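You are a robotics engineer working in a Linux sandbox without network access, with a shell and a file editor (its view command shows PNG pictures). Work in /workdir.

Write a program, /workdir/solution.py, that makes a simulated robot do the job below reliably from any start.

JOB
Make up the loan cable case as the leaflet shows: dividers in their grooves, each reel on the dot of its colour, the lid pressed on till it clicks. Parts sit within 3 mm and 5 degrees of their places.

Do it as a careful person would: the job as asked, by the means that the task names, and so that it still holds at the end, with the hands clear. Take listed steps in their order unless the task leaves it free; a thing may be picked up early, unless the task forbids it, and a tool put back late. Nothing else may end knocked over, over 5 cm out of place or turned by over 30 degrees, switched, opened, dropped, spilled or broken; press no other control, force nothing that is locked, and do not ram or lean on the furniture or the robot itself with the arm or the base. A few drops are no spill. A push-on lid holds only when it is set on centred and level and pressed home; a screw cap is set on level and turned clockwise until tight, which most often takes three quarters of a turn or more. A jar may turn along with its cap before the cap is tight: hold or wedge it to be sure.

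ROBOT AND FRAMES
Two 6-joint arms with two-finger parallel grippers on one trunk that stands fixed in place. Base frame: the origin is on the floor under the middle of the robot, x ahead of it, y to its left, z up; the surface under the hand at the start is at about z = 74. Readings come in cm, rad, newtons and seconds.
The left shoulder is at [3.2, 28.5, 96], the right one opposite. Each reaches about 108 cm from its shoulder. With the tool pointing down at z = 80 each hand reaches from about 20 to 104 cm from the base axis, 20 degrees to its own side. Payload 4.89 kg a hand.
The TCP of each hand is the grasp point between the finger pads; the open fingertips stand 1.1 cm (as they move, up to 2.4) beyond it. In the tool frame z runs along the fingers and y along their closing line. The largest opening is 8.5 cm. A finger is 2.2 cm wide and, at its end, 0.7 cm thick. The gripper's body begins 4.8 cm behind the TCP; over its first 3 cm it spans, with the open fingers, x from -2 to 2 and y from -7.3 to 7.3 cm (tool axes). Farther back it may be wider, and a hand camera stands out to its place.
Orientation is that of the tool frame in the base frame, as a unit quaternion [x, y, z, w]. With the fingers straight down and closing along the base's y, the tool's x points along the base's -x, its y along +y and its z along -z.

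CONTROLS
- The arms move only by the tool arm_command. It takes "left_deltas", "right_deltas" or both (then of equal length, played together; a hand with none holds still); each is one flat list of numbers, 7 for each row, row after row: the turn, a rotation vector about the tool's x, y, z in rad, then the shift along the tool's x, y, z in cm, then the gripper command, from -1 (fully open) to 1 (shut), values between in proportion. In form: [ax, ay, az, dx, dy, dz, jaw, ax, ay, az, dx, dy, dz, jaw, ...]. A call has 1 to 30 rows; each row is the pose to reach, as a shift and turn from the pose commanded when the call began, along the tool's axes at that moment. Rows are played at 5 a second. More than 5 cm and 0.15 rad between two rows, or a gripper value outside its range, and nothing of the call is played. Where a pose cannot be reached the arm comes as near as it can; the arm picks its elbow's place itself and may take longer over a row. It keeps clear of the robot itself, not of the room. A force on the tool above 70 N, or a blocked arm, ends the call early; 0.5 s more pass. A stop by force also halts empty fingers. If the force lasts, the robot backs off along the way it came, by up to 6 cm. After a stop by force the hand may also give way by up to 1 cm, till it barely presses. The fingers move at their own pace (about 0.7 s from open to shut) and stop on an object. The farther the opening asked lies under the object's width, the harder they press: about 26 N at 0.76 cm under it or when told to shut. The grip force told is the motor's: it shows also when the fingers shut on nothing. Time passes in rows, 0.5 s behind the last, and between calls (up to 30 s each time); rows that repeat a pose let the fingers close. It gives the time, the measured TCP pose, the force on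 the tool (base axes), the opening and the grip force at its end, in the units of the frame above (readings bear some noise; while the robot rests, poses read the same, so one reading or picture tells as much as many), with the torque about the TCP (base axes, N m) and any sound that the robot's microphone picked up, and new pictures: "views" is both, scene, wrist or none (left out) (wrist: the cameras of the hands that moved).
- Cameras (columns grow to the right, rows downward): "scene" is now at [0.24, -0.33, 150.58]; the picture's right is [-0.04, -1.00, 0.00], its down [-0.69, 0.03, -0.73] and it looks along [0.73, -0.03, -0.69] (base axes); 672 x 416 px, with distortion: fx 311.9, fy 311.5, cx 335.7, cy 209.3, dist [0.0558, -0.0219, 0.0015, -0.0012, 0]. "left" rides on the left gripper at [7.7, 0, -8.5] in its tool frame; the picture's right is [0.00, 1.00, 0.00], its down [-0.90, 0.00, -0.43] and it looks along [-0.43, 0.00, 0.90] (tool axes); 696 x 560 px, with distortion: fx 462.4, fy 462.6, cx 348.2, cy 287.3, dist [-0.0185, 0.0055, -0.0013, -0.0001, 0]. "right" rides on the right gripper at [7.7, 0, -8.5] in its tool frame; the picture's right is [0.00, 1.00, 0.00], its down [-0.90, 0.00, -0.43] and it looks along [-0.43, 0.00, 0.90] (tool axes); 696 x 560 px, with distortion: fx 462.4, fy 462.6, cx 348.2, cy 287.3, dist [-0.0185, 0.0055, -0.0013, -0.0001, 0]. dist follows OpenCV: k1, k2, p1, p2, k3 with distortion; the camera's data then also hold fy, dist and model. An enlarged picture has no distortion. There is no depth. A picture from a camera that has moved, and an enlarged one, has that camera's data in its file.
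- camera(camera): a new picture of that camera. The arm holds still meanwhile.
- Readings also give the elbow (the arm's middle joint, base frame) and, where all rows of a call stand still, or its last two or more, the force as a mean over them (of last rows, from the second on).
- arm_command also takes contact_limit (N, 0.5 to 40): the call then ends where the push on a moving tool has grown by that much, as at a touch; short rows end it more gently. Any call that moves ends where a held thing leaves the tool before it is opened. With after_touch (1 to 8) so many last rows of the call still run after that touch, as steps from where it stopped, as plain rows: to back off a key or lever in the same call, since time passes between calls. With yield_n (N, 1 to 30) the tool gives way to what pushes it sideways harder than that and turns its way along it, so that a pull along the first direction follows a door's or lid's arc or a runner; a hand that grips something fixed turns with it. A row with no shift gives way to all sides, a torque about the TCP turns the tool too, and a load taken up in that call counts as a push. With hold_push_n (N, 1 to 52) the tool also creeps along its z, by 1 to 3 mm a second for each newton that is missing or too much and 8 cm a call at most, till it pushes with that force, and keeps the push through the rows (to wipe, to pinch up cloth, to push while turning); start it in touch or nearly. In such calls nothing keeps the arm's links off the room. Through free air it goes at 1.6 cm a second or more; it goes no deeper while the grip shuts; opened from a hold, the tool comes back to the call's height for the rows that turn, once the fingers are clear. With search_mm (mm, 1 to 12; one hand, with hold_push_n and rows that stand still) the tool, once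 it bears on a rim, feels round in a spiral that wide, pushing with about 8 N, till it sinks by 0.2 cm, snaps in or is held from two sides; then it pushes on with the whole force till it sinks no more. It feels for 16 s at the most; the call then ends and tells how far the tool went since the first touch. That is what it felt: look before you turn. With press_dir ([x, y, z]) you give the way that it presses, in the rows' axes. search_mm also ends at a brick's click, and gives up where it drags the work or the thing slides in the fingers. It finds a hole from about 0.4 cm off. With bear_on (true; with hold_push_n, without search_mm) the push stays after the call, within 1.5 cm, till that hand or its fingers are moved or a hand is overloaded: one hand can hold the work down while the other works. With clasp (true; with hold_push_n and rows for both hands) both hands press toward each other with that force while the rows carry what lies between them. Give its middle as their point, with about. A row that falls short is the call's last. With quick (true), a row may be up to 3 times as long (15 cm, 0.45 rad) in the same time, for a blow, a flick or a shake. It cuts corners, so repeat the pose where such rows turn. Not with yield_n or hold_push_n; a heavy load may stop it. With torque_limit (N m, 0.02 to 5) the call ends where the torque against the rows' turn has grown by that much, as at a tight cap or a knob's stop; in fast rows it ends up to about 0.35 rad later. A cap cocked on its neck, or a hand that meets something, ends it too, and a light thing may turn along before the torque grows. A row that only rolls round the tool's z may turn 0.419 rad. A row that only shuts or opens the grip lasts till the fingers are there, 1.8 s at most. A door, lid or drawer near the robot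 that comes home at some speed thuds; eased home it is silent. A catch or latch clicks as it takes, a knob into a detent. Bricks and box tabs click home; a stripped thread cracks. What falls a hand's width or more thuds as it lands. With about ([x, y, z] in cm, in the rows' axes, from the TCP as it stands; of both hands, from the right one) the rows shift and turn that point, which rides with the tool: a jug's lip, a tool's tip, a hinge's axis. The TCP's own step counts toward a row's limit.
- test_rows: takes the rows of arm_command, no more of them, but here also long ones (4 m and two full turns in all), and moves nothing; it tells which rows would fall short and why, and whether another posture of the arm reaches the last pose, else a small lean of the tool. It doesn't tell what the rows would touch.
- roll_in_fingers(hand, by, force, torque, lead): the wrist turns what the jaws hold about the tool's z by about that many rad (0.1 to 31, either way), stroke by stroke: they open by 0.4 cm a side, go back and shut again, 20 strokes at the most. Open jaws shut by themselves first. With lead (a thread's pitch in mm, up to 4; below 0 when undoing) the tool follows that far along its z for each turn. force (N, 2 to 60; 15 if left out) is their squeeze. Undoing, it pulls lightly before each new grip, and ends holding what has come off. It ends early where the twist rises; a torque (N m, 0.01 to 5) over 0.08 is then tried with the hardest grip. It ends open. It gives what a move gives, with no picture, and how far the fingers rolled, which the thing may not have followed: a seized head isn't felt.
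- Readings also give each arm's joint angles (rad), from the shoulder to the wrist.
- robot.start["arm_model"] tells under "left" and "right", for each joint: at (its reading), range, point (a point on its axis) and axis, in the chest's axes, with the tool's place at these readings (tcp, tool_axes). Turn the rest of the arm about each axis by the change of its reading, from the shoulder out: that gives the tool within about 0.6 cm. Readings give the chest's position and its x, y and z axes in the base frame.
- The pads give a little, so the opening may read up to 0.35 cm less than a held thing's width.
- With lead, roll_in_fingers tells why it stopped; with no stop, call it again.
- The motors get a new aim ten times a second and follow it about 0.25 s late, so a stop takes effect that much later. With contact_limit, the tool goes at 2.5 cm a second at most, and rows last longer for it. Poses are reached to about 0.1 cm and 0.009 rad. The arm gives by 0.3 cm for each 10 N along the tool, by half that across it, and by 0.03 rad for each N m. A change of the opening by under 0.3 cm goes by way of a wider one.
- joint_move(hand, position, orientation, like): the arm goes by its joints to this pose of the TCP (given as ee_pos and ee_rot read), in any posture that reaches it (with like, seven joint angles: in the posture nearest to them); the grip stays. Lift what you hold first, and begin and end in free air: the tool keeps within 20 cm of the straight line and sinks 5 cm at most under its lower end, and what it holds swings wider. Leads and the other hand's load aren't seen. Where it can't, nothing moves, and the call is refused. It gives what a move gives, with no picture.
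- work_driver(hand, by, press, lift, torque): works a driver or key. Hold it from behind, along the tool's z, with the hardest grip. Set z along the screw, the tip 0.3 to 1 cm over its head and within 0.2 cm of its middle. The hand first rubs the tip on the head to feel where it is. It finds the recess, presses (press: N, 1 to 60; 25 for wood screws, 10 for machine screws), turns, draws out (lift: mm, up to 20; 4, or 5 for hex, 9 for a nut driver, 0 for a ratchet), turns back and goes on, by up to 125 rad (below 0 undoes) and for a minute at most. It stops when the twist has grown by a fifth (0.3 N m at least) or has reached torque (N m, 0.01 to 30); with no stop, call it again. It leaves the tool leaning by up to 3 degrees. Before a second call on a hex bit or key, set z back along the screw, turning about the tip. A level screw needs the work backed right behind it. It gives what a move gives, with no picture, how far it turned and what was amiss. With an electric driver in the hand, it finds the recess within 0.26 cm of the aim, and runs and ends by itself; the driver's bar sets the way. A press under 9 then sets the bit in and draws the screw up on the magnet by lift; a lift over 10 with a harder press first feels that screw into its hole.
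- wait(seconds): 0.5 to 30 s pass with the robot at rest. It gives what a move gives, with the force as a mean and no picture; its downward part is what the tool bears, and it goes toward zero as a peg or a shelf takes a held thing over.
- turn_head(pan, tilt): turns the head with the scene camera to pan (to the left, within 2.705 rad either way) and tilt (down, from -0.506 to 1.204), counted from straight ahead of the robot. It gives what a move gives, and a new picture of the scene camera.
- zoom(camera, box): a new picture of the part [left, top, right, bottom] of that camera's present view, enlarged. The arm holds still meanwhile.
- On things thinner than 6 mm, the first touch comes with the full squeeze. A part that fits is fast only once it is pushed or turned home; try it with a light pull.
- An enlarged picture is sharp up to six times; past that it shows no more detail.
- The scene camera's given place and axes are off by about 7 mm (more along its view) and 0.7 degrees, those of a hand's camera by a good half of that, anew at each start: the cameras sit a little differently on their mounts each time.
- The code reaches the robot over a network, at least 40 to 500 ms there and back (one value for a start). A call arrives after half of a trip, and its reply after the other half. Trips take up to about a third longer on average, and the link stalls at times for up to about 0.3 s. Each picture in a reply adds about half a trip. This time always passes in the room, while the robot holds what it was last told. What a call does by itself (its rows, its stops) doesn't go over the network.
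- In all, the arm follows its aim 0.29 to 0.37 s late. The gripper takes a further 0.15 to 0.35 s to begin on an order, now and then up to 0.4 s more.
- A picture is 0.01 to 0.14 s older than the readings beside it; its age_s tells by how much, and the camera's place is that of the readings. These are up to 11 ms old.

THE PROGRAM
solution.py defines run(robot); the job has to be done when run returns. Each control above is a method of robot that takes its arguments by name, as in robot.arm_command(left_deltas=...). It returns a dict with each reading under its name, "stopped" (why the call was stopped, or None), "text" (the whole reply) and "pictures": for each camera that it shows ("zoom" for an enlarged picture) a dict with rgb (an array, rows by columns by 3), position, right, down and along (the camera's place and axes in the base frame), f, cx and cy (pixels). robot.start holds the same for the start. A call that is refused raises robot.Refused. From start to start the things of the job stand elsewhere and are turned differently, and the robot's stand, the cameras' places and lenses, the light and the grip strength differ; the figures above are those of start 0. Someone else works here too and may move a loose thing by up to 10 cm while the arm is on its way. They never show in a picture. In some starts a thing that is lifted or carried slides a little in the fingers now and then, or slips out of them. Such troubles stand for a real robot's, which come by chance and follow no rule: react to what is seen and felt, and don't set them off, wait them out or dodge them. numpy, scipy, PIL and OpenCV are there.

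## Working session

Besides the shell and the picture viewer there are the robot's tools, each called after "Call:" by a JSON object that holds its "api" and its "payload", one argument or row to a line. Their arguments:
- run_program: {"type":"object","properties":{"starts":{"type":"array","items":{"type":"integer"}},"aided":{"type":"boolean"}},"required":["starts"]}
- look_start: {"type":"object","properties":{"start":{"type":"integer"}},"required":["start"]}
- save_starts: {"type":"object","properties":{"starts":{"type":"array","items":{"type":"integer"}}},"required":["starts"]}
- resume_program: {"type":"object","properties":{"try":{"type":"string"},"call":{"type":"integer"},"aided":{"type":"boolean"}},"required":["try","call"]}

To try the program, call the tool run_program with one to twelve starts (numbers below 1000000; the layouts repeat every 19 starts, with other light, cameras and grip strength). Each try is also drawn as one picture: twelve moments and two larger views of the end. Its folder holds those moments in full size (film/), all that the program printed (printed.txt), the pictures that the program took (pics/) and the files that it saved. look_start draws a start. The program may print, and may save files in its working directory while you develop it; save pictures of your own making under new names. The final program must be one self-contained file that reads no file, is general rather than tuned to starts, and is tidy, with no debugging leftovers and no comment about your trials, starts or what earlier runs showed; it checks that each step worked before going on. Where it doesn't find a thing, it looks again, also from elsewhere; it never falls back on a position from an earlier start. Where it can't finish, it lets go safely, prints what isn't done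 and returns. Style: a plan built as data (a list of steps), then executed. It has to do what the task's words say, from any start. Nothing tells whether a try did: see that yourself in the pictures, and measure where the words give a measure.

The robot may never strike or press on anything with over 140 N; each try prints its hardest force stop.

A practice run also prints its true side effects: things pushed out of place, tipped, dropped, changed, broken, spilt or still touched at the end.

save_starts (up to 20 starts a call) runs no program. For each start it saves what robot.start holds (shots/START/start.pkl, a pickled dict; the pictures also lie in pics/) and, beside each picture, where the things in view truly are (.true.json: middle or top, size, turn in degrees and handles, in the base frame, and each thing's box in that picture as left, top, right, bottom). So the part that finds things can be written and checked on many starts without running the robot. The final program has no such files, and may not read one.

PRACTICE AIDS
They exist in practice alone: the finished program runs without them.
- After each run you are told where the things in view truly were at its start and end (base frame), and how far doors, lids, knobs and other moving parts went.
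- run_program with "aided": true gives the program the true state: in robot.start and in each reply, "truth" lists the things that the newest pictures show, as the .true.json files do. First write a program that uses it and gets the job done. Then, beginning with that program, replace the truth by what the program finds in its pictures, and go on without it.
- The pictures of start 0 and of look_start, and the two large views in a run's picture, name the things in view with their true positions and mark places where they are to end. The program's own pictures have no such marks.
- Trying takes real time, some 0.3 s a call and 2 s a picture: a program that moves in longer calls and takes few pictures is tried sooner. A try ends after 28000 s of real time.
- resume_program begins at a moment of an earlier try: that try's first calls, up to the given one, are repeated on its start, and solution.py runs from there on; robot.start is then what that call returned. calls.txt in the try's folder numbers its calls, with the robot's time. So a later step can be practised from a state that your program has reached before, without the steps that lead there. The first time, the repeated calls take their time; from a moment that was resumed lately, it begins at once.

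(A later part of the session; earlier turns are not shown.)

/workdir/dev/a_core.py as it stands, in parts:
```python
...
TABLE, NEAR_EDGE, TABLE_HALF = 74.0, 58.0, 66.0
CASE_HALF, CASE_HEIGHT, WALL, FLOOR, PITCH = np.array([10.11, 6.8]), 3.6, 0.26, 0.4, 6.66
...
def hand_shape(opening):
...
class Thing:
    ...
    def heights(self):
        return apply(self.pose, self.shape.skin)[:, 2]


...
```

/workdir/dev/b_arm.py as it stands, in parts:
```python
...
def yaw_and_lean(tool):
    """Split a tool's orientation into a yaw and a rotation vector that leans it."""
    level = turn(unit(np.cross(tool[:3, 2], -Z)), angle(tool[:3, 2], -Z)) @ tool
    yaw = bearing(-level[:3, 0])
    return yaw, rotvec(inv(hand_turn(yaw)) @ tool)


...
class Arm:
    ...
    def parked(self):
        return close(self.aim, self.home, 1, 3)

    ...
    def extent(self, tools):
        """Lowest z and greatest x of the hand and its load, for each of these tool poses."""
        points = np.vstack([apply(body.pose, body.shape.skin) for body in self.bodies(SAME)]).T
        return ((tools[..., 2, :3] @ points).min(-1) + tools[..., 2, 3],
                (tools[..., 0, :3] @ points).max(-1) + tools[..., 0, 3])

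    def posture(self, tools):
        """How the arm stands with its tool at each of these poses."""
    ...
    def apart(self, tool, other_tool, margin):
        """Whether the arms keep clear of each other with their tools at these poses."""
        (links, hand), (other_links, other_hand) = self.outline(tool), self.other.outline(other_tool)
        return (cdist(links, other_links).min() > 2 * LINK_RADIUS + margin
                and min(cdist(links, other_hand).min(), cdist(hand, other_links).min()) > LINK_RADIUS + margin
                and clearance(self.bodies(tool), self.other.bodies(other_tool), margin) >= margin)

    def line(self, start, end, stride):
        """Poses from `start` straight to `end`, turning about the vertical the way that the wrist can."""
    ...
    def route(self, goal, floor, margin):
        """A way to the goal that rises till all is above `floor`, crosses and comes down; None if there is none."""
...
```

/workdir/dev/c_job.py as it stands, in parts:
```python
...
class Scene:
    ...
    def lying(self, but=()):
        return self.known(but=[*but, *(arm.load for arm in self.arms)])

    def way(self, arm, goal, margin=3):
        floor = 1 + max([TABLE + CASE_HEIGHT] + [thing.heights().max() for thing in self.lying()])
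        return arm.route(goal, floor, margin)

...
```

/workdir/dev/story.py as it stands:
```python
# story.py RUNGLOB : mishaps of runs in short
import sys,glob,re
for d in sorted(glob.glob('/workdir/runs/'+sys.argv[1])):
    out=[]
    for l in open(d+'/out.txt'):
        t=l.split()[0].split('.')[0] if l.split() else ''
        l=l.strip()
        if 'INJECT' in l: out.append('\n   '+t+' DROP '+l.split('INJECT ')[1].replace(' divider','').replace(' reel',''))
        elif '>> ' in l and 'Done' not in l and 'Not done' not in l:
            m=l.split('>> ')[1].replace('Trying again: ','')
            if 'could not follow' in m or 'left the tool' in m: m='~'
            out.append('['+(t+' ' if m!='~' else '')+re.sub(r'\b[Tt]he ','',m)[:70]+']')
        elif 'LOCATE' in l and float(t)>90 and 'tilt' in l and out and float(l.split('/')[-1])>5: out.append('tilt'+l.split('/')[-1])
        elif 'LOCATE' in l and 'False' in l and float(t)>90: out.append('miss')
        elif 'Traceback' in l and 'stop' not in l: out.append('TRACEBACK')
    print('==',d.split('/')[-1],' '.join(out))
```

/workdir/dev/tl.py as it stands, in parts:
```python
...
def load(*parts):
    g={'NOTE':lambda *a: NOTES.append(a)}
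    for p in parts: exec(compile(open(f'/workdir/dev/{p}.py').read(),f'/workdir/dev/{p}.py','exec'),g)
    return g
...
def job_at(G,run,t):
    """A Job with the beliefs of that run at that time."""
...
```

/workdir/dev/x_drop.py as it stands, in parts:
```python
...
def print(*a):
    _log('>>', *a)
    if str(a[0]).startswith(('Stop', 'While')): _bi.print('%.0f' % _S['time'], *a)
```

```bash
cd /workdir/dev; python story.py '024_*'; grep -n -B25 -m1 "finds no way" /workdir/runs/024_start43/out.txt | cut -c1-230
```

```text
== 024_start43 
   123 DROP long row 11 dist 0.0 [131 long divider slipped out.] tilt10 [201 right arm finds no way.] [203 right arm finds no way.] [204 right arm finds no way.] [206 right arm finds no way.] [207 right arm finds no way.] [208 right arm finds no way.] [209 right arm finds no way.] [211 right arm finds no way.] [212 right arm finds no way.] [213 right arm finds no way.] [214 right arm finds no way.] [216 right arm finds no way.] [217 right arm finds no way.] [218 right arm finds no way.] [219 right arm finds no way.] [221 right arm finds no way.] [221 Stopping: too many mishaps while trying to put first short divider int]
== 024_start44 
   112 DROP long row 16 dist 4.3 [~] tilt93 
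   271 DROP first short row 12 dist 0.0 [281 first short divider slipped out.] tilt90 [649 fingers missed red reel.] 
   739 DROP orange row 9 dist 4.7 [~] 
   822 DROP blue row 12 dist 7.4 [~] tilt8 
   918 DROP lid row 8 dist 7.0 [~] miss
== 024_start45 
   124 DROP long row 7 dist 5.0 [~] tilt97 
   268 DROP first short row 4 dist 22.2 [~] tilt76 
   457 DROP white row 9 dist 10.3 [~] 
   612 DROP green row 9 dist 4.8 [~] tilt6 
   751 DROP red row 1 dist 22.7 [~] 
   992 DROP lid row 3 dist 19.7 [~] tilt9
== 024_start46 [~] [404 green reel is no longer where it was.] [~] [558 yellow reel caught on its way in; lifting it again.] 
   605 DROP red row 12 dist 7.0 [~] miss tilt151 tilt151 [885 blue reel slipped out.] 
   985 DROP lid row 12 dist 7.0 [~]
== 024_start47 
   129 DROP long row 2 dist 8.3 [~] tilt90 
   274 DROP first short row 8 dist 11.2 [~] tilt82 [462 white reel is no longer where it was.] 
   502 DROP white row 14 dist 11.1 [~] 
   686 DROP green row 5 dist 10.3 [~] miss tilt90 tilt90 [841 yellow reel slipped out.] [~] 
   962 DROP red row 9 dist 4.8 [~] tilt52 
   1168 DROP lid row 9 dist 7.0 [~]
== 024_start48 
   138 DROP long row 11 dist 11.4 [~] tilt90 [229 long divider took case along.] tilt90 [439 second short divider slipped out.] tilt8 
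   611 DROP green row 8 dist 4.7 [~] tilt6
== 024_start49 
   123 DROP long row 3 dist 23.7 [~] tilt110 tilt14 
   254 DROP first short row 8 dist 10.2 [~] [288 case is no longer where it was.] miss tilt90 [432 there is no way to grasp second short divider.] miss tilt90 miss miss miss tilt90 tilt90 [568 second short divider is no longer where it was.] tilt90 [586 there is no way to grasp second short divider.] tilt90 [628 fingers missed second short divider.] miss tilt90 miss miss miss tilt90 tilt90 [773 fingers missed second short divider.] miss tilt90 miss miss miss tilt90 tilt90 [895 there is no way to grasp second short divider.] tilt90 [914 there is no way to grasp second short divider.] tilt90 [949 second short divider is no longer where it was.] tilt90 [970 there is no way to grasp second short divider.] tilt90 [993 there is no way to grasp second short divider.] miss tilt90 tilt90 [1049 there is no way to grasp second short divider.] tilt90 [1081 second short divider is no longer where it was.] miss tilt90 miss miss miss tilt90 tilt90 [1233 fingers missed second short divider.] tilt90 [1259 second short divider is no longer where it was.] tilt90 [1303 fingers missed second short divider.] tilt90 [1335 second short divider is no longer where it was.] [1335 Stopping: too many mishaps while trying to put second short divider in]
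== 024_start50 
   215 DROP first short row 14 dist 2.2 [~] tilt88
== 024_start51 
   124 DROP long row 2 dist 9.6 [~] tilt88 
   277 DROP first short row 16 dist 2.3 [~] tilt91 [384 first short divider caught on its way in; lifting it again.] [387 first short divider has shifted in fingers.] [431 first short divider caught on its way in; lifting it again.] [446 first short divider caught on its way in; lifting it again.] [464 first short divider caught on its way in; lifting it again.] [466 first short divider does not go in.] [505 first short divider caught on its way in; lifting it again.] [520 first short divider caught on its way in; lifting it again.] [534 first short divider caught on its way in; lifting it again.] [536 first short divider does not go in.] tilt90 
   941 DROP red row 11 dist 0.0 [951 red reel slipped out.] [1035 orange reel is no longer where it was.] 
   1201 DROP lid row 10 dist 7.2 [~] [1258 lid took case along.] [1310 lid took case along.]
== 024_start52 
   117 DROP long row 11 dist 4.9 [~] tilt13 
   216 DROP first short row 12 dist 5.3 [~] tilt79 [692 blue reel is no longer where it was.]
== 024_start53 
   126 DROP long row 13 dist 11.4 [140 long divider slipped out.] [233 long divider took case along.] [300 long divider took case along.] [342 fingers missed long divider.] [405 long divider took case along.] [449 fingers missed long divider.] [511 long divider took case along.] [574 long divider took case along.] tilt6 
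   791 DROP white row 4 dist 15.2 [~] 
   885 DROP green row 8 dist 0.0 [896 green reel slipped out.] tilt31 
   1036 DROP red row 11 dist 2.3 [~]
== 024_start54 
   182 DROP first short row 15 dist 2.0 [~] tilt90 [355 second short divider caught on its way in; lifting it again.] [402 white reel is no longer where it was.]
167- 183.2     play#90 l 13  [ 62.83  -3.43 106.22] yaw 8 [ -0. -25.] e [-0.1   0.07 -0.2 ] 0.2 w 8.46 F [0.5, 0.4, -0.5]  
168- 184.5   measure#109 long divider sup 0.97 n 249 share 0.96 bal 34.7 [83.97 -0.57 80.08] err [-0.03  0.03 -0.02] yaw -0.4 tilt 0.4/0
169- 184.5   measure#110 long divider sup 0.97 n 247 share 0.96 bal 34.7 [83.97 -0.57 80.08] err [-0.03  0.03 -0.02] yaw -0.4 tilt 0.5/0
170- 184.5   measure#111 long divider sup 0.97 n 249 share 0.96 bal 34.7 [83.97 -0.57 80.08] err [-0.03  0.03 -0.02] yaw -0.4 tilt 0.4/0
171- 184.5   measure#112 case sup 0.95 n 678 share 0.93 bal 56.9 [83.89 -0.46 75.8 ] err [-0.01  0.04 -0.  ] yaw -0.2 tilt 0.0/0
172- 187.6     play#94 r 8  [83.88 -0.41 81.62] yaw -64 [0. 0.] e [0.02 0.01 0.02] 0.2 w 0.27 F [0.0, 0.0, 0.2]  
173- 187.6   settle [ 0.   -0.02  0.02] [-0.11 -0.04 -0.18]
174- 189.2     play#95 r 4 {'contact_limit': 5} [83.82 -0.39 80.57] yaw -64 [0. 0.] e [-0.04  0.03  0.03] 0.2 w 0.27 F [-0.5, 0.1, 0.2]  
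175- 190.5   measure#113 long divider sup 0.97 n 246 share 0.95 bal 33.4 [83.85 -0.45 78.3 ] err [ 0.05 -0.05 -0.  ] yaw -0.4 tilt 0.1/0
176- 190.5   measure#114 long divider sup 0.97 n 246 share 0.95 bal 33.4 [83.85 -0.45 78.3 ] err [ 0.05 -0.05 -0.  ] yaw -0.4 tilt 0.1/0
177- 190.5   measure#115 long divider sup 0.97 n 246 share 0.95 bal 33.3 [83.85 -0.45 78.3 ] err [ 0.05 -0.05 -0.  ] yaw -0.4 tilt 0.1/0
178- 190.5   measure#116 case sup 0.95 n 623 share 0.94 bal 46.8 [83.9  -0.46 75.8 ] err [-0.    0.04 -0.  ] yaw -0.2 tilt 0.0/0
179- 190.5   STAGE long divider 2.6 [-0.03 -0.04 -0.  ] [-0.06 -0.09 -0.16]
180- 193.9     play#99 r 9 {'contact_limit': 5} [83.81 -0.35 77.93] yaw -64 [0. 0.] e [-0.05  0.07  0.49] 0.3 w 0.27 F [0.8, -0.6, 0.2] stopped in row 9 (right hand): the force on the tool changed by as much as  
181- 195.2   measure#117 long divider sup 0.98 n 212 share 0.97 bal 30.0 [83.85 -0.39 75.67] err [ 0.05  0.01 -0.03] yaw -0.4 tilt 0.2/0
182- 195.2   measure#118 long divider sup 0.91 n 228 share 0.98 bal 29.9 [83.85 -0.39 75.65] err [ 0.05  0.01 -0.05] yaw -0.4 tilt 0.4/0
183- 195.2   measure#119 long divider sup 0.98 n 212 share 0.97 bal 30.0 [83.85 -0.39 75.67] err [ 0.05  0.01 -0.03] yaw -0.4 tilt 0.2/0
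184- 195.2   measure#120 case sup 0.97 n 593 share 0.92 bal 49.7 [83.86 -0.43 75.8 ] err [-0.04 -0.03 -0.  ] yaw -0.6 tilt 0.0/0
185- 195.2   STAGE long divider 0 [-0.04  0.01 -0.03] [0.01 0.16 0.15]
186- 196.8     play#103 r 1  [83.82 -0.36 77.93] yaw -64 [0. 0.] e [-0.04  0.06 -0.03] 0.3 w 0.27 F [0.0, -1.1, 1.1]  
187- 198.7     play#104 r 3  [83.83 -0.35 78.01] yaw -64 [ 1. -0.] e [-0.03  0.07  0.05] 0.6 w 1.62 F [-0.4, -0.9, 0.2]  
188- 200.2     play#105 r 3  [83.75 -0.51 82.03] yaw -64 [ 0. -0.] e [-0.11 -0.09  0.07] 0.5 w 1.62 F [0.9, -0.7, 0.3]  
189- 201.5   measure#121 case sup 0.97 n 1031 share 0.91 bal 97.1 [83.85 -0.45 75.8 ] err [-0.05 -0.05 -0.  ] yaw -0.6 tilt 0.0/0
190- 201.5   measure#122 long divider sup 0.94 n 318 share 0.97 bal 40.9 [83.82 -0.41 75.7 ] err [ 0.02 -0.01 -0.  ] yaw -0.4 tilt 0.2/0
191- 201.5 >> Done: put the long divider into its grooves.
192: 201.5 >> Trying again: the right arm finds no way.
```

```bash
cd /workdir/dev; cat tl.py; cat t_g3.py; cat t_at.py; cat ed.py; cat build.sh
```

```text
# test library for offline work
import sys,pickle,time,json
import numpy as np, cv2
np.set_printoptions(precision=2,suppress=True,linewidth=200)
NOTES=[]
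def load(*parts):
    g={'NOTE':lambda *a: NOTES.append(a)}
    for p in parts: exec(compile(open(f'/workdir/dev/{p}.py').read(),f'/workdir/dev/{p}.py','exec'),g)
    return g
def save(n,im): cv2.imwrite('/workdir/pics/'+n+'.png',np.ascontiguousarray(np.clip(im,0,255).astype(np.uint8)[...,::-1]) if im.ndim==3 else im)
def grid(ims,cols):
    ims=list(ims)
    while len(ims)%cols: ims.append(ims[0]*0)
    return np.vstack([np.hstack(ims[i:i+cols]) for i in range(0,len(ims),cols)])
def ortho(view,P,w,h,res):
    u,v=np.meshgrid(np.arange(-w/2,w/2+1e-6,res),np.arange(h/2,-h/2-1e-6,-res))
    pts=np.stack([u,v,0*u],-1).reshape(-1,3)@P[:3,:3].T+P[:3,3]
    uv=view.project(pts).reshape(u.shape+(2,)).astype(np.float32)
    return cv2.remap(view.rgb,uv[...,0],uv[...,1],cv2.INTER_CUBIC)
def draw(G,view,members,others,scale=2,crop=None,reach=.12):
    im=np.clip(view.rgb*110/view.balance,0,255).astype(np.uint8); im=cv2.resize(im,None,fx=scale,fy=scale,interpolation=cv2.INTER_CUBIC)
    m=G['find_marks'](view,members,others,reach); p=view.project(m.points)
    for a,b,w in zip(p,m.pixels,m.weights):
        ok=w>.5 and np.linalg.norm(a-b)<1.5
        cv2.circle(im,tuple(np.round((a+.5)*scale-.5).astype(int)),1,(0,255,255) if ok else (255,0,255),-1)
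    if crop:
        c=(view.project(members[0].middle)*scale).astype(int); im=cv2.getRectSubPix(im,crop,tuple(map(float,c)))
    return im
def fmt(n): return ' '.join('%.2f'%x if isinstance(x,float) else str(x) for x in n)
def undump(G,path):
    d=pickle.load(open(path,'rb'))
    def shape(t):
        n=t['name']
        if n=='hand': return G['Shape']([G['Piece'](*p) for p in t['pieces']])
        if n=='case': return G['CASE']
        if n=='stand': return G['STAND']
        if n=='lid': return G['LID']
        if 'long' in n: return G['LONG_DIVIDER']
        if 'short' in n: return G['SHORT_DIVIDER']
        return G['reel_shape'](n.split()[0])
    th=lambda t: G['Thing'](t['name'],shape(t),t['pose'],t['upright'])
    members=[th(t) for t in d['members']]; others=[th(t) for t in d['others']]
    for m in members[1:]:
        if m.local is not None: m.ride(members[0])
    views=[G['View'](v,v['carrier'],np.linalg.inv(v['carrier'])@v['pose'],[th(h) for h in v['hands']],v['balance']) for v in d['views']]
    return members,views,others,d['truth']
def shares(G,members,views,others):
    out={}
    for vi,view in enumerate(views):
        px=G['lattice']((0,0),view.size,3).reshape(-1,2); depth,paints,index=view.cast(px,members+others)
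        for p in {h for m in members for h in m.shape.hues}:
            mine=(paints==p)&(index<len(members))
            if mine.any(): out[vi,p]=(round(float(view.mask(p)[px[mine,1],px[mine,0]].mean()),2),int(mine.sum()))
    return out
import glob,os,functools
class Run:
    def __init__(s,G,path):
        s.G=G; path=path if os.path.isdir(path) else glob.glob('/workdir/runs/'+path)[0]; s.path=path
        d=pickle.load(open(path+'/recs.pkl','rb')); s.meta,s.recs=d['views'],d['recs']
        fs=[f for f in glob.glob(path+'/pics/*.png') if not os.path.basename(f).startswith('000')]
        s.files=sorted(fs,key=lambda f:(int(os.path.basename(f).split('_')[0]),os.path.getmtime(f)))
        s.files=s.files[len(s.files)-len(s.meta):] if len(s.files)>len(s.meta) else s.files
        s.view=functools.lru_cache(12)(s.view)
    def view(s,i):
        G=s.G; v=dict(s.meta[i],rgb=cv2.imread(s.files[i])[...,::-1])
        return G['View'](v,v['carrier'],np.linalg.inv(v['carrier'])@v['pose'],[G['Thing']('hand',G['hand_shape'](w),p) for w,p in v['hands']],v['balance'])
    def get(s,k):
        G=s.G; r=s.recs[k]
        def shape(n):
            if n=='case': return G['CASE']
            if n=='stand': return G['STAND']
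            if n=='lid': return G['LID']
            if 'long' in n: return G['LONG_DIVIDER']
            if 'short' in n: return G['SHORT_DIVIDER']
            return G['reel_shape'](n.split()[0])
        th=lambda t: G['Thing'](t['name'],shape(t['name']),t['pose'],t['upright'])
        members=[th(t) for t in r['members']]; others=[th(t) for t in r['others']]
        for m,y in zip(members[1:],(4.5,0,-4.5)+(0,)*9):
            if m.local is not None: m.ride(members[0])
            else: m.host,m.local=members[0],G['pose']((0,y,2.5))
        return members,[s.view(i) for i in r['views']],others,r
def job_at(G,run,t):
    """A Job with the beliefs of that run at that time."""
    R=Run(G,run); poses={}
    for r in R.recs:
        if r['time']>t+.5: break
        for th in r['others']+r['members']:
            if th['pose'] is not None: poses[th['name']]=th['pose']
        if r['merit']: poses[r['members'][0]['name']]=r['result'][0] if r['kind']=='measure' else r['result']['pose']
    class Rb: start=pickle.load(open('/workdir/shots/12/start.pkl','rb'))
    job=G['Job'](Rb); job.case.pose,job.stand.pose=poses['case'],poses['stand']
    for n,p in job.parts.items():
        if n in poses: p.host=None; p.pose=poses[n]
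    for a in job.arms: a.aim=a.hand.pose=a.home
    return job,R
from tl import *
G=load('a_core','b_arm','c_job'); globals().update(G)
for a in sys.argv[1:]:
    run,t,n=a.split(':'); job,R=job_at(G,run,float(t)); part=[p for p in job.parts.values() if n in p.name][0]
    k=[k for k,r in enumerate(R.recs) if r['time']<=float(t)+1 and r['kind']=='search' and r['merit'] and n in r['members'][0]['name']]
    if k:
        members,views,others,r=R.get(k[-1])
        if search(members,views,others): part.pose=members[0].pose
    print('==',a,part.middle,'tilt %.0f'%angle(part.pose[:3,2],Z))
    for i in range(4):
        t0=time.process_time(); c=job.choose_grasp(part); dt=time.process_time()-t0
        if not c: print('  none %.1fs'%dt); break
        arm,g=c; way='seat' if job.seat_for(arm,part,g) is not None else 'rest' if job.rest_for(arm,part,g) is not None else 'meet'
        y,l=yaw_and_lean(part.pose@g.entry)
        print('  ',arm.side,way,g.tool[:3,3],'w',g.width,'yaw %.0f'%y,np.degrees(l[:2]).round(),'flush',g.flush,'%.1fs'%dt); part.misses.append(g.entry)
# t_at.py RUN:TIME[:name] ... : crops of the last views of the thing measured before that time
from tl import *
G=load('a_core'); globals().update(G)
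ims=[]
for a in sys.argv[1:]:
    run,t,*n=a.split(':'); R=Run(G,run)
    ks=[k for k,r in enumerate(R.recs) if r['time']<=float(t)+1 and r['kind']=='search' and r['merit'] and (not n or n[0] in r['members'][0]['name'])]
    members,views,others,r=R.get(ks[-1]); members[0].pose=r['result']['pose']
    for v in (views[0],views[-1]):
        m=members[0]; px=v.project(apply(m.pose,m.shape.corners)); lo,hi=px.min(0)-25,px.max(0)+25
        sc=float(np.clip(min(440/(hi-lo)[0],330/(hi-lo)[1]),.7,2.2))
        im=cv2.resize(np.clip(v.rgb*110/v.balance,0,255).astype(np.uint8),None,fx=sc,fy=sc,interpolation=cv2.INTER_CUBIC)
        for p in v.project(visible_edges(v,[m],others)[0][::2]): cv2.circle(im,tuple(np.round((p+.5)*sc-.5).astype(int)),1,(0,255,255),-1)
        im=(255*(cv2.getRectSubPix(im,(440,330),tuple(map(float,(lo+hi)/2*sc)))/255.)**.75).astype(np.uint8)
        cv2.putText(im,a,(3,14),0,.5,(255,255,0),1); ims.append(im)
save('d',grid(ims,4))
def sub(f,a,b):
    s=open(f).read(); assert s.count(a)==1,(f,s.count(a),a); open(f,'w').write(s.replace(a,b))
def between(f,a,b,new):
    s=open(f).read(); i=s.index(a); j=s.index(b,i+1) if b else len(s); open(f,'w').write(s[:i]+new+s[j:])
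A,B,C='a_core.py','b_arm.py','c_job.py'
#!/bin/bash
# build.sh dev [extra]  |  build.sh final
cd /workdir/dev
if [ "$1" = final ]; then cat a_core.py b_arm.py c_job.py | grep -v '# DEV$' > ../solution.py
else cat a_core.py b_arm.py c_job.py z_dev.py $2 > ../solution.py; fi
python -c "import ast;ast.parse(open('/workdir/solution.py').read())" && wc -l ../solution.py
```

```bash
cd /workdir/dev; cat > t_park.py <<'E'
from tl import *
G=load('a_core','b_arm','c_job'); globals().update(G)
job,R=job_at(G,'024_start43',201.5)
v=R.meta[max(i for i in R.meta if i<=max(R.recs[122]['views']))]
for a,(w,p) in zip(job.arms,v['hands']):
    a.hand.shape=hand_shape(w); a.aim=a.hand.pose=p
l,r=job.arms
for a in job.arms:
    print(a.side,a.aim[:3,3],yaw_and_lean(a.aim),a.posture(a.aim)[1::2], 'apart',a.apart(a.aim,a.other.aim,0), job.way(a,a.home,0) is not None)
floor = 1 + max([TABLE + CASE_HEIGHT] + [thing.heights().max() for thing in job.lying()])
across=r.line(r.aim,r.home,4); lo,far=r.extent(across); across[:,2,3]+=np.maximum(floor-lo,0)
p=r.posture(across); print(floor,p.reachable,p.roll,far,[r.apart(t,l.aim,0) for t in across])
E
python t_park.py; grep -n "play#" /workdir/runs/024_start43/out.txt | tail -12 | cut -c1-200
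```

```text
left [ 62.83  -3.36 106.24] (np.float64(8.104343201096258), array([-0.  , -0.43,  0.  ])) (np.float64(-38.71870065444181), np.True_) apart True True
right [83.75 -0.51 82.02] (np.float64(-64.42379473536), array([ 0.01, -0.  ,  0.  ])) (np.float64(83.83886348675466), np.True_) apart True False
78.8000353651719 [ True  True  True  True  True  True  True  True  True  True  True  True  True  True] [ 83.84  77.49  71.03  64.46  57.77  50.93  43.95  36.79  29.46  21.93  14.18   6.21  -2.01 -10.49] [90.24 88.15 86.01 83.83 81.67 79.61 77.51 75.41 73.41 71.42 69.44 67.45 65.48 63.5 ] [np.True_, np.True_, np.False_, np.False_, np.False_, np.False_, np.True_, np.True_, np.True_, np.True_, np.True_, np.True_, np.True_, np.True_]
163: 174.9     play#85 r 3  [83.95 -0.48 79.49] yaw -65 [-1. 10.] e [0.06 0.04 0.01] 0.3 w 0.27 F [1.0, -1.0, -0.1]  
164: 176.5     play#86 r 4  [83.99 -0.59 84.13] yaw -65 [-1. 10.] e [ 0.1  -0.07  0.05] 0.5 w 0.27 F [0.2, -0.2, 0.4]  
166: 179.8     play#89 r 4  [83.94 -0.51 82.32] yaw -64 [-0.  0.] e [ 0.07 -0.04 -0.03] 0.4 w 0.27 F [0.1, -0.8, -0.4]  
167: 183.2     play#90 l 13  [ 62.83  -3.43 106.22] yaw 8 [ -0. -25.] e [-0.1   0.07 -0.2 ] 0.2 w 8.46 F [0.5, 0.4, -0.5]  
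172: 187.6     play#94 r 8  [83.88 -0.41 81.62] yaw -64 [0. 0.] e [0.02 0.01 0.02] 0.2 w 0.27 F [0.0, 0.0, 0.2]  
174: 189.2     play#95 r 4 {'contact_limit': 5} [83.82 -0.39 80.57] yaw -64 [0. 0.] e [-0.04  0.03  0.03] 0.2 w 0.27 F [-0.5, 0.1, 0.2]  
180: 193.9     play#99 r 9 {'contact_limit': 5} [83.81 -0.35 77.93] yaw -64 [0. 0.] e [-0.05  0.07  0.49] 0.3 w 0.27 F [0.8, -0.6, 0.2] stopped in row 9 (right hand): the force on the tool changed by 
186: 196.8     play#103 r 1  [83.82 -0.36 77.93] yaw -64 [0. 0.] e [-0.04  0.06 -0.03] 0.3 w 0.27 F [0.0, -1.1, 1.1]  
187: 198.7     play#104 r 3  [83.83 -0.35 78.01] yaw -64 [ 1. -0.] e [-0.03  0.07  0.05] 0.6 w 1.62 F [-0.4, -0.9, 0.2]  
188: 200.2     play#105 r 3  [83.75 -0.51 82.03] yaw -64 [ 0. -0.] e [-0.11 -0.09  0.07] 0.5 w 1.62 F [0.9, -0.7, 0.3]  
217: 224.7     play#124 l 13  [58.07 37.81 97.78] yaw -0 [-0.  0.] e [ 0.07 -0.19 -0.22] 0.1 w 8.46 F [0.5, -0.6, 0.8]  
218: 229.3     play#125 r 15  [ 58.05 -37.76  98.17] yaw -0 [0. 0.] e [0.05 0.24 0.17] 0.3 w 8.54 F [0.2, 0.2, -0.6]  
```

```bash
cd /workdir/dev; cat > t_park.py <<'E'
from tl import *
import collections
G=load('a_core','b_arm','c_job'); globals().update(G)
job,R=job_at(G,'024_start43',201.5); l,r=job.arms; C=collections.Counter()
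for path in sorted(glob.glob('/workdir/runs/024_*')+glob.glob('/workdir/runs/016_*')+glob.glob('/workdir/runs/015_*')):
    meta=pickle.load(open(path+'/recs.pkl','rb'))['views']; seen=set()
    for i,v in meta.items():
        key=tuple(np.round(np.r_[v['hands'][0][1][:3,3],v['hands'][1][1][:3,3]]/2))
        if key in seen: continue
        seen.add(key)
        for a,(w,p) in zip(job.arms,v['hands']):
            a.hand.shape=hand_shape(w); a.aim=a.hand.pose=p
        if l.parked() or r.parked(): continue
        ok=tuple(a.route(a.home,79,0) is not None for a in job.arms)
        C[ok]+=1
        if not all(ok): print(path[-11:],i,ok,l.aim[:3,3],r.aim[:3,3],[a.route(a.home,79,-3) is not None for a in job.arms])
print(C)
E
timeout 560 python t_park.py
```

```text
015_start19 18 (False, True) [84.31 -0.92 82.43] [ 62.84   2.64 105.39] [True, True]
015_start19 20 (False, True) [84.33 -0.83 80.69] [ 62.84   2.65 105.39] [True, True]
015_start19 22 (False, True) [84.35 -0.85 77.98] [ 62.84   2.65 105.39] [True, True]
015_start20 18 (False, True) [84.19 -0.86 82.52] [ 62.54   3.51 106.05] [True, True]
015_start20 20 (False, True) [84.09 -0.75 80.66] [ 62.54   3.53 106.05] [True, True]
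015_start20 22 (False, True) [84.12 -0.73 77.95] [ 62.54   3.52 106.05] [True, True]
015_start25 22 (False, True) [86.25 -0.69 77.83] [ 63.51   2.07 105.55] [True, True]
015_start26 18 (False, True) [81.78  1.29 82.56] [ 59.41   5.34 105.38] [True, True]
015_start26 20 (False, True) [81.5   1.17 80.61] [ 59.41   5.35 105.38] [True, True]
015_start26 22 (False, True) [81.61  1.28 78.  ] [ 59.41   5.35 105.38] [True, True]
015_start27 22 (False, True) [79.4  -1.74 78.05] [ 57.1    3.21 105.01] [True, True]
016_start32 18 (False, True) [84.2  -2.41 82.35] [ 63.17   0.63 106.34] [True, True]
016_start32 20 (False, True) [84.27 -2.31 80.74] [ 63.15   0.61 106.34] [True, True]
016_start37 100 (False, True) [80.24 39.02 82.25] [65.63 32.25 96.44] [True, True]
016_start37 109 (False, True) [80.26 38.97 82.32] [64.73 26.23 99.51] [True, True]
016_start37 123 (False, True) [80.26 38.99 82.32] [ 64.92  33.21 102.53] [False, True]
016_start37 124 (False, True) [80.27 38.97 82.32] [64.73 35.17 96.18] [False, True]
024_start43 25 (True, False) [ 62.83  -3.4  106.23] [83.94 -0.54 82.33] [True, True]
024_start43 27 (True, False) [ 62.83  -3.36 106.24] [83.82 -0.41 80.56] [True, True]
024_start43 29 (True, False) [ 62.83  -3.36 106.24] [83.81 -0.35 77.93] [True, True]
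024_start44 25 (False, True) [89.02  4.7  82.77] [ 65.27   4.81 106.63] [True, True]
024_start44 27 (False, True) [89.11  4.63 80.66] [ 65.27   4.8  106.62] [False, True]
024_start44 29 (False, True) [89.06  4.59 78.25] [ 65.27   4.8  106.62] [False, True]
024_start44 31 (False, True) [88.72  3.83 82.02] [ 65.27   4.79 106.62] [False, True]
024_start50 18 (False, True) [83.23  0.71 82.35] [66.35  4.22 91.7 ] [True, True]
024_start50 20 (False, True) [83.19  0.51 80.41] [66.35  4.2  91.7 ] [True, True]
024_start50 22 (False, True) [83.19  0.48 77.94] [66.35  4.2  91.7 ] [True, True]
024_start54 18 (False, True) [85.67 -0.82 82.33] [ 64.12   2.59 106.2 ] [True, True]
024_start54 20 (False, True) [85.63 -0.87 80.65] [ 64.1    2.55 106.19] [True, True]
024_start54 22 (False, True) [85.56 -0.84 78.04] [ 64.1    2.55 106.2 ] [True, True]
Counter({(True, True): 764, (False, True): 27, (True, False): 3})
```

```bash
cd /workdir/dev; awk '$1>=250 && $1<=440' /workdir/runs/024_start49/out.txt | grep -v "measure#.*first short" | cut -c1-190 | head -150
```

```text
 250.9     play#128 l 8 {'contact_limit': 3} [74.93 25.13 78.64] yaw -73 [-13.   0.] e [ 0.04 -0.04  0.02] 0.3 w 2.41 F [-0.2, -0.6, 0.6]  
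 252.9     play#129 l 3  [74.93 25.15 78.65] yaw -73 [-13.  -1.] e [ 0.04 -0.02  0.03] 0.4 w 0.34 F [0.5, 0.6, 0.0]  
 254.6     play#130 l 4  [74.87 25.17 83.21] yaw -73 [-13.  -1.] e [-0.02 -0.   -0.01] 0.4 w 0.29 F [0.5, 0.4, 0.3]  
 254.6 INJECT first short divider row 8 dist 10.2
 259.2     play#131 l 14  [81.73  6.7  82.73] yaw -45 [-4. -0.] e [-3.48  9.15  0.36] 14.5 w 0.29 F [-0.5, -0.2, 0.9]  
 259.2 >> Trying again: the left arm stopped short: it could not follow.
 261.5     play#133 l 1  [81.7   6.68 83.28] yaw -45 [-4. -0.] e [-0.03 -0.02  0.06] 0.1 w 0.29 F [-0.9, 0.0, 0.2]  
 264.4     play#134 l 10  [74.94 25.2  83.35] yaw -73 [-13.  -0.] e [0.05 0.03 0.13] 0.5 w 0.29 F [1.0, -1.4, 0.4]  
 268.1     play#135 r 14  [83.7  -2.81 94.72] yaw 72 [ 0. -6.] e [ 0.05 -0.13  0.03] 0.2 w 8.49 F [0.0, -0.7, 0.7]  
 273.6     play#138 r 15  [82.69  1.96 95.12] yaw -11 [-0. -0.] e [ 0.   -0.03  0.06] 0.1 w 8.49 F [-0.3, 0.5, -0.1]  
 274.9   measure#114 case sup 0.95 n 1467 share 0.89 bal 111.5 [85.02  1.55 75.8 ] err [0.02 0.05 0.  ] yaw 0.6 tilt 0.0/0
 274.9   LOCATE case True err [0.02 0.05 0.  ] yaw 0.6 tilt 0.0/0
 279.1     play#141 r 14  [ 58.02 -37.98  97.96] yaw -0 [-0.  0.] e [ 0.02  0.02 -0.04] 0.3 w 8.49 F [-0.2, 0.0, 0.2]  
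 282.7     play#142 l 14  [85.17 -2.37 82.69] yaw -31 [-1.  0.] e [-0.01  0.09  0.32] 0.6 w 0.33 F [-0.1, 3.0, 8.0]  
 286.8     play#143 r 16  [ 76.99 -12.52  96.71] yaw 62 [  0. -28.] e [-0.07  0.08 -0.12] 0.3 w 8.49 F [-0.7, 0.2, 0.5]  
 288.1   measure#118 case sup 0.09 n 84 share 0.11 bal 82.1 [85.1   1.66 75.8 ] err [-3.7   8.96  0.  ] yaw -6.6 tilt 0.0/0
 288.1 >> Trying again: the case is no longer where it was.
 291.4     play#148 l 1  [85.21 -2.46 82.83] yaw -31 [-0. -0.] e [ 0.04 -0.09 -0.39] 0.5 w 0.31 F [0.3, 0.1, -0.5]  
 295.6     play#149 l 17  [74.99 25.09 82.66] yaw -73 [-13.  -0.] e [ 0.1  -0.08 -0.56] 0.3 w 0.31 F [0.2, -0.6, 1.1]  
 297.8     play#150 r 7  [83.72 -2.8  94.68] yaw 73 [-0. -7.] e [-0.01 -0.14 -0.02] 0.4 w 8.49 F [0.2, 0.4, -0.4]  
 303.3     play#153 r 15  [80.28  2.67 94.58] yaw -13 [-0. -8.] e [-0.08  0.06 -0.03] 0.2 w 8.49 F [-0.3, 0.1, 0.0]  
 304.6   measure#119 case sup 0.07 n 105 share 0.11 bal 113.3 [85.16  1.49 75.8 ] err [-3.64  8.89  0.  ] yaw -6.3 tilt 0.0/0
 304.6   measure#120 case sup 0.99 n 1244 share 0.89 bal 112.5 [88.91 -7.36 75.8 ] err [ 0.11  0.04 -0.  ] yaw 0.9 tilt 0.0/0
 304.6   measure#121 case sup 0.99 n 1245 share 0.53 bal 112.8 [88.91 -7.36 75.8 ] err [ 0.11  0.04 -0.  ] yaw 0.9 tilt 0.0/0
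 304.6   SEARCH#122 case True [40, 41]
 304.6   LOCATE case True err [ 0.11  0.04 -0.  ] yaw 0.9 tilt 0.0/0
 310.8     play#156 r 15  [ 87.67 -11.34  94.83] yaw 70 [ 0. -5.] e [ 0.16 -0.06  0.07] 0.3 w 8.49 F [0.2, 0.1, 0.6]  
 316.4     play#159 r 16  [86.26 -6.46 95.06] yaw -17 [ 0. -1.] e [-0.07  0.08  0.04] 0.5 w 8.49 F [-0.6, -0.5, -0.2]  
 317.7   measure#123 case sup 0.99 n 1475 share 0.92 bal 110.3 [88.84 -7.39 75.8 ] err [ 0.04  0.01 -0.  ] yaw 0.9 tilt 0.0/0
 317.7   LOCATE case True err [ 0.04  0.01 -0.  ] yaw 0.9 tilt 0.0/0
 320.2     play#162 l 6  [74.88 25.28 83.16] yaw -72 [-13.  -0.] e [-0.01  0.11 -0.06] 0.3 w 0.31 F [0.1, 0.7, 0.3]  
 321.9     play#163 l 15 {'contact_limit': 4} [74.8  25.21 82.24] yaw -72 [-13.  -1.] e [-0.09  0.04  4.22] 0.1 w 0.31 F [-0.7, -0.5, 0.0] stopped in row 5 (left hand): the force on the tool
 323.7     play#164 l 3  [74.8  25.22 82.26] yaw -72 [-13.  -1.] e [-0.08 -0.04  0.02] 0.1 w 1.61 F [0.3, -0.3, -0.6]  
 325.1     play#165 l 3  [73.99 25.   86.11] yaw -72 [-13.  -1.] e [-0.   -0.02 -0.02] 0.1 w 1.61 F [0.2, 0.3, 0.5]  
 328.6     play#166 r 13  [ 58.06 -38.    97.95] yaw 0 [-0. -0.] e [ 0.06  0.   -0.05] 0.3 w 8.49 F [0.4, -0.4, 0.9]  
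 331.6     play#167 l 7  [75.   27.24 90.81] yaw -53 [0. 2.] e [ 0.   -0.12 -0.04] 0.2 w 8.52 F [0.3, 1.1, -0.4]  
 337.3     play#170 l 16  [74.79 27.36 90.9 ] yaw 37 [0. 1.] e [0.   0.02 0.05] 0.4 w 8.52 F [0.8, 0.7, 0.7]  
 342.6     play#173 l 14  [69.01 29.34 89.41] yaw -17 [ -0. -25.] e [-0.01  0.07  0.01] 0.4 w 8.52 F [-0.8, 0.9, 0.0]  
 343.9   SEARCH#166 first short divider True [44, 45, 46]
 343.9   LOCATE first short divider True err [-0.11 -0.1  -0.03] yaw 0.1 tilt 1.9/0
 350.2     play#176 l 11  [69.   38.95 90.36] yaw -49 [-0.  2.] e [ 0.03 -0.06  0.04] 0.3 w 8.52 F [-0.4, 0.2, -0.5]  
 356.1     play#179 l 17  [68.56 38.71 90.27] yaw 45 [ 0. -0.] e [ 0.03 -0.03 -0.05] 0.3 w 8.52 F [0.5, -0.5, 0.4]  
 361.2     play#182 l 13  [62.05 39.24 88.57] yaw -2 [ -0. -28.] e [-0.04 -0.07  0.03] 0.5 w 8.52 F [0.1, -0.2, 0.3]  
 362.5   SEARCH#209 first short divider True [47, 48, 49]
 362.5   LOCATE first short divider True err [ 0.05 -0.02  0.02] yaw 0.3 tilt 4.1/0
 362.5   pick first short divider left (np.float64(-73.1370584373094), array([-0.07, -0.21,  0.  ])) [-2.35  0.    2.32] (0.3, 2.4, np.float64(2.6000000000000014), False)
 371.1     play#185 l 15  [67.63 42.27 83.18] yaw -73 [ -4. -12.] e [ 0.03  0.07 -0.03] 0.5 w 2.35 F [0.5, 0.1, 0.2]  
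 373.9     play#188 l 2  [67.82 41.87 81.29] yaw -73 [ -4. -12.] e [0.01 0.06 0.02] 0.3 w 2.35 F [-0.7, -0.5, 0.7]  
 376.4     play#189 l 8 {'contact_limit': 3} [68.16 41.31 78.8 ] yaw -73 [ -4. -12.] e [ 0.03 -0.05 -0.04] 0.3 w 2.35 F [-0.4, -0.4, 0.5]  
 378.4     play#190 l 3  [68.17 41.32 78.83] yaw -73 [ -4. -12.] e [ 0.04 -0.04 -0.01] 0.3 w 0.29 F [-0.3, 0.0, -0.1]  
 380.2     play#191 l 4  [68.09 41.37 83.37] yaw -73 [ -4. -12.] e [-0.04  0.01 -0.07] 0.3 w 0.29 F [-0.3, 0.5, -0.5]  
 385.9     play#192 l 24  [85.48 -9.38 82.42] yaw -24 [ -0. -12.] e [ 0.1   0.11 -0.09] 0.4 w 0.29 F [-0.1, -0.3, -0.1]  
 389.9     play#193 r 16  [ 82.13 -21.71  96.62] yaw 65 [ -0. -26.] e [-0.03 -0.04 -0.09] 0.3 w 8.49 F [-0.1, 0.4, -0.6]  
 391.2   measure#214 case sup 0.97 n 969 share 0.93 bal 88.3 [88.82 -7.37 75.8 ] err [ 0.02  0.03 -0.  ] yaw 1.1 tilt 0.0/0
 394.5     play#197 l 8  [85.4  -9.43 81.58] yaw -24 [  0. -12.] e [ 0.07 -0.01  0.06] 0.3 w 0.29 F [-1.1, 0.7, -0.7]  
 394.5   settle [ 0.08 -0.02  0.04] [-0.09 -0.31  0.12]
 397.1     play#198 l 9  [85.36 -9.42 81.51] yaw -24 [ -0. -12.] e [ 0.1  -0.    0.04] 0.3 w 0.29 F [-0.6, 0.0, 0.2]  
 397.1   settle [ 0.02 -0.02 -0.02] [0.11 0.11 0.1 ]
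 398.5     play#199 l 3 {'contact_limit': 5} [85.35 -9.41 80.54] yaw -24 [ -0. -12.] e [0.09 0.01 0.11] 0.3 w 0.29 F [0.4, 0.4, 0.0]  
 399.9   measure#218 case sup 0.96 n 819 share 0.93 bal 72.7 [88.81 -7.38 75.8 ] err [ 0.01  0.02 -0.  ] yaw 1.0 tilt 0.0/0
 399.9   STAGE first short divider 2.6 [0.1  0.04 0.05] [0.18 0.22 0.28]
 403.6     play#203 l 10 {'contact_limit': 5} [85.29 -9.43 78.  ] yaw -24 [ -0. -12.] e [ 0.03 -0.01  0.73] 0.3 w 0.29 F [0.0, 0.7, 0.2] stopped in row 10 (left hand): the force on the tool 
 404.9   measure#222 case sup 0.95 n 672 share 0.89 bal 57.6 [88.82 -7.4  75.8 ] err [ 0.02  0.   -0.  ] yaw 0.9 tilt 0.0/0
 404.9   STAGE first short divider 0 [-0.05  0.03  0.11] [0.19 0.42 0.36]
 406.8     play#207 l 1  [85.3  -9.43 78.  ] yaw -24 [ -0. -12.] e [ 0.04 -0.01  0.13] 0.3 w 0.29 F [0.9, -0.4, 1.8]  
 408.7     play#208 l 3  [85.28 -9.41 77.91] yaw -24 [ -0. -12.] e [0.02 0.01 0.04] 0.3 w 1.57 F [-1.3, -0.5, 0.1]  
 410.1     play#209 l 3  [84.53 -9.11 81.79] yaw -24 [ -0. -12.] e [ 0.05 -0.04  0.01] 0.3 w 1.57 F [0.0, -0.8, -0.1]  
 411.4   measure#223 case sup 0.95 n 1098 share 0.90 bal 106.4 [88.83 -7.37 75.8 ] err [ 0.03  0.03 -0.  ] yaw 1.0 tilt 0.0/0
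 411.4 >> Done: put the first short divider into its grooves.
 416.2     play#213 r 16  [ 57.97 -37.9   97.82] yaw -0 [-0. -0.] e [-0.03  0.1  -0.18] 0.5 w 8.49 F [0.0, 0.3, -0.6]  
 420.3     play#214 l 12  [70.63 26.29 91.91] yaw -63 [0. 2.] e [ 0.18 -0.15  0.2 ] 0.4 w 8.54 F [0.1, 0.6, 0.2]  
 425.9     play#217 l 16  [69.9  25.84 91.59] yaw 27 [-0.  0.] e [-0.06  0.06 -0.1 ] 0.3 w 8.54 F [0.2, -0.1, -0.5]  
 430.8     play#220 l 12  [63.45 28.01 89.78] yaw -15 [ -0. -26.] e [-0.01  0.02 -0.01] 0.2 w 8.54 F [-0.6, -0.6, -0.5]  
 432.1   measure#225 stand sup 0.00 n 0 share 0.06 bal 204.5 [74.87 27.46 75.  ] err [  1.57 -13.34  -0.  ] yaw 3.5 tilt 0.0/0
 432.1   measure#226 stand sup 0.54 n 251 share 0.91 bal 137.9 [73.13 40.88 75.  ] err [-0.17  0.08 -0.  ] yaw -89.2 tilt 0.0/0
 432.1   measure#227 stand sup 0.34 n 271 share 0.83 bal 142.3 [73.13 40.88 75.  ] err [-0.17  0.08 -0.  ] yaw -89.2 tilt 0.0/0
 432.1   SEARCH#228 stand False [59, 60, 61]
 432.1   LOCATE stand False 
 432.1   measure#229 second short divider sup 0.30 n 86 share 0.80 bal 22.6 [71.74 26.85 75.59] err [-1.56 -0.25  1.49] yaw 11.7 tilt 14.8/90
 432.1   measure#230 second short divider sup 0.82 n 46 share 0.72 bal 4.0 [73.22 27.15 74.5 ] err [-0.08  0.05  0.4 ] yaw 0.5 tilt 60.1/90
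 432.1   measure#231 second short divider sup 1.00 n 29 share 0.71 bal 1.7 [73.28 27.14 74.59] err [-0.02  0.04  0.49] yaw 1.0 tilt 71.3/90
 432.1   measure#232 second short divider sup 0.78 n 31 share 0.86 bal 1.6 [73.41 27.15 74.54] err [0.11 0.05 0.44] yaw 1.8 tilt 84.2/90
 432.1   measure#233 second short divider sup 0.83 n 24 share 0.95 bal 1.1 [73.45 27.16 74.37] err [0.15 0.06 0.27] yaw 1.8 tilt 99.7/90
 432.1   measure#234 second short divider sup 0.82 n 26 share 0.89 bal 1.4 [73.52 27.19 74.17] err [0.22 0.09 0.07] yaw 3.0 tilt 111.9/90
 432.1   measure#235 second short divider sup 0.91 n 22 share 0.88 bal 2.3 [73.35 27.19 74.21] err [0.05 0.09 0.11] yaw 2.9 tilt 124.4/90
 432.1   measure#236 second short divider sup 0.31 n 58 share 0.93 bal 17.0 [73.   27.22 75.03] err [-0.3   0.12  0.93] yaw 6.5 tilt 147.8/90
 432.1   measure#237 second short divider sup 0.86 n 64 share 0.89 bal 1.5 [73.26 27.14 74.3 ] err [-0.04  0.04  0.2 ] yaw 0.7 tilt 119.4/90
 432.1   measure#238 second short divider sup 1.00 n 29 share 0.71 bal 1.7 [73.28 27.14 74.59] err [-0.02  0.04  0.49] yaw 1.0 tilt 108.7/90
 432.1   measure#239 second short divider sup 0.78 n 31 share 0.86 bal 1.6 [73.41 27.15 74.54] err [0.11 0.05 0.44] yaw 1.8 tilt 95.8/90
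 432.1   measure#240 second short divider sup 0.83 n 24 share 0.95 bal 1.1 [73.45 27.16 74.37] err [0.15 0.06 0.27] yaw 1.8 tilt 80.3/90
 432.1   measure#241 second short divider sup 0.83 n 27 share 0.89 bal 1.4 [73.5  27.19 74.18] err [0.2  0.09 0.08] yaw 2.8 tilt 67.9/90
 432.1   measure#242 second short divider sup 0.92 n 22 share 0.88 bal 2.3 [73.35 27.19 74.21] err [0.05 0.09 0.11] yaw 3.0 tilt 55.5/90
 432.1   measure#243 second short divider sup 0.25 n 58 share 0.97 bal 15.4 [73.09 26.96 74.83] err [-0.21 -0.14  0.73] yaw 9.6 tilt 30.2/90
 432.1   measure#244 second short divider sup 0.78 n 127 share 0.92 bal 1.1 [73.32 27.14 74.13] err [0.02 0.04 0.03] yaw 1.2 tilt 115.5/90
 432.1   measure#245 second short divider sup 1.00 n 29 share 0.68 bal 1.8 [73.28 27.14 74.59] err [-0.02  0.04  0.49] yaw 1.1 tilt 108.7/90
 432.1   measure#246 second short divider sup 0.78 n 31 share 0.91 bal 1.5 [73.4  27.15 74.54] err [0.1  0.05 0.44] yaw 1.8 tilt 95.8/90
 432.1   measure#247 second short divider sup 0.80 n 24 share 0.95 bal 1.1 [73.45 27.16 74.37] err [0.15 0.06 0.27] yaw 1.8 tilt 80.3/90
 432.1   measure#248 second short divider sup 0.82 n 26 share 0.90 bal 1.5 [73.52 27.19 74.17] err [0.22 0.09 0.07] yaw 3.0 tilt 68.1/90
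 432.1   measure#249 second short divider sup 0.91 n 22 share 0.90 bal 2.3 [73.34 27.2  74.19] err [0.04 0.1  0.09] yaw 3.0 tilt 54.1/90
 432.1   measure#250 second short divider sup 0.27 n 60 share 0.98 bal 15.3 [73.1  26.97 74.8 ] err [-0.2  -0.13  0.7 ] yaw 9.9 tilt 29.4/90
 432.1   measure#251 second short divider sup 0.88 n 50 share 0.81 bal 2.6 [73.22 27.15 74.47] err [-0.08  0.05  0.37] yaw 0.5 tilt 60.0/90
 432.1   measure#252 second short divider sup 1.00 n 29 share 0.68 bal 1.8 [73.28 27.14 74.59] err [-0.02  0.04  0.49] yaw 1.0 tilt 71.3/90
 432.1   measure#253 second short divider sup 0.78 n 31 share 0.91 bal 1.5 [73.4  27.15 74.54] err [0.1  0.05 0.44] yaw 1.8 tilt 84.2/90
 432.1   measure#254 second short divider sup 0.80 n 24 share 0.95 bal 1.1 [73.45 27.16 74.37] err [0.15 0.06 0.27] yaw 1.8 tilt 99.7/90
 432.1   measure#255 second short divider sup 0.82 n 26 share 0.90 bal 1.5 [73.52 27.19 74.17] err [0.22 0.09 0.07] yaw 3.0 tilt 111.9/90
 432.1   measure#256 second short divider sup 0.96 n 23 share 0.90 bal 2.0 [73.42 27.18 74.22] err [0.12 0.08 0.12] yaw 3.8 tilt 124.5/90
 432.1   measure#257 second short divider sup 0.31 n 58 share 0.94 bal 16.8 [73.   27.22 75.03] err [-0.3   0.12  0.93] yaw 6.5 tilt 147.8/90
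 432.1   SEARCH#258 second short divider True [59, 60, 61]
 432.1   LOCATE second short divider True err [-0.08  0.05  0.4 ] yaw 0.5 tilt 60.1/90
 432.1 >> Trying again: there is no way to grasp the second short divider.
```

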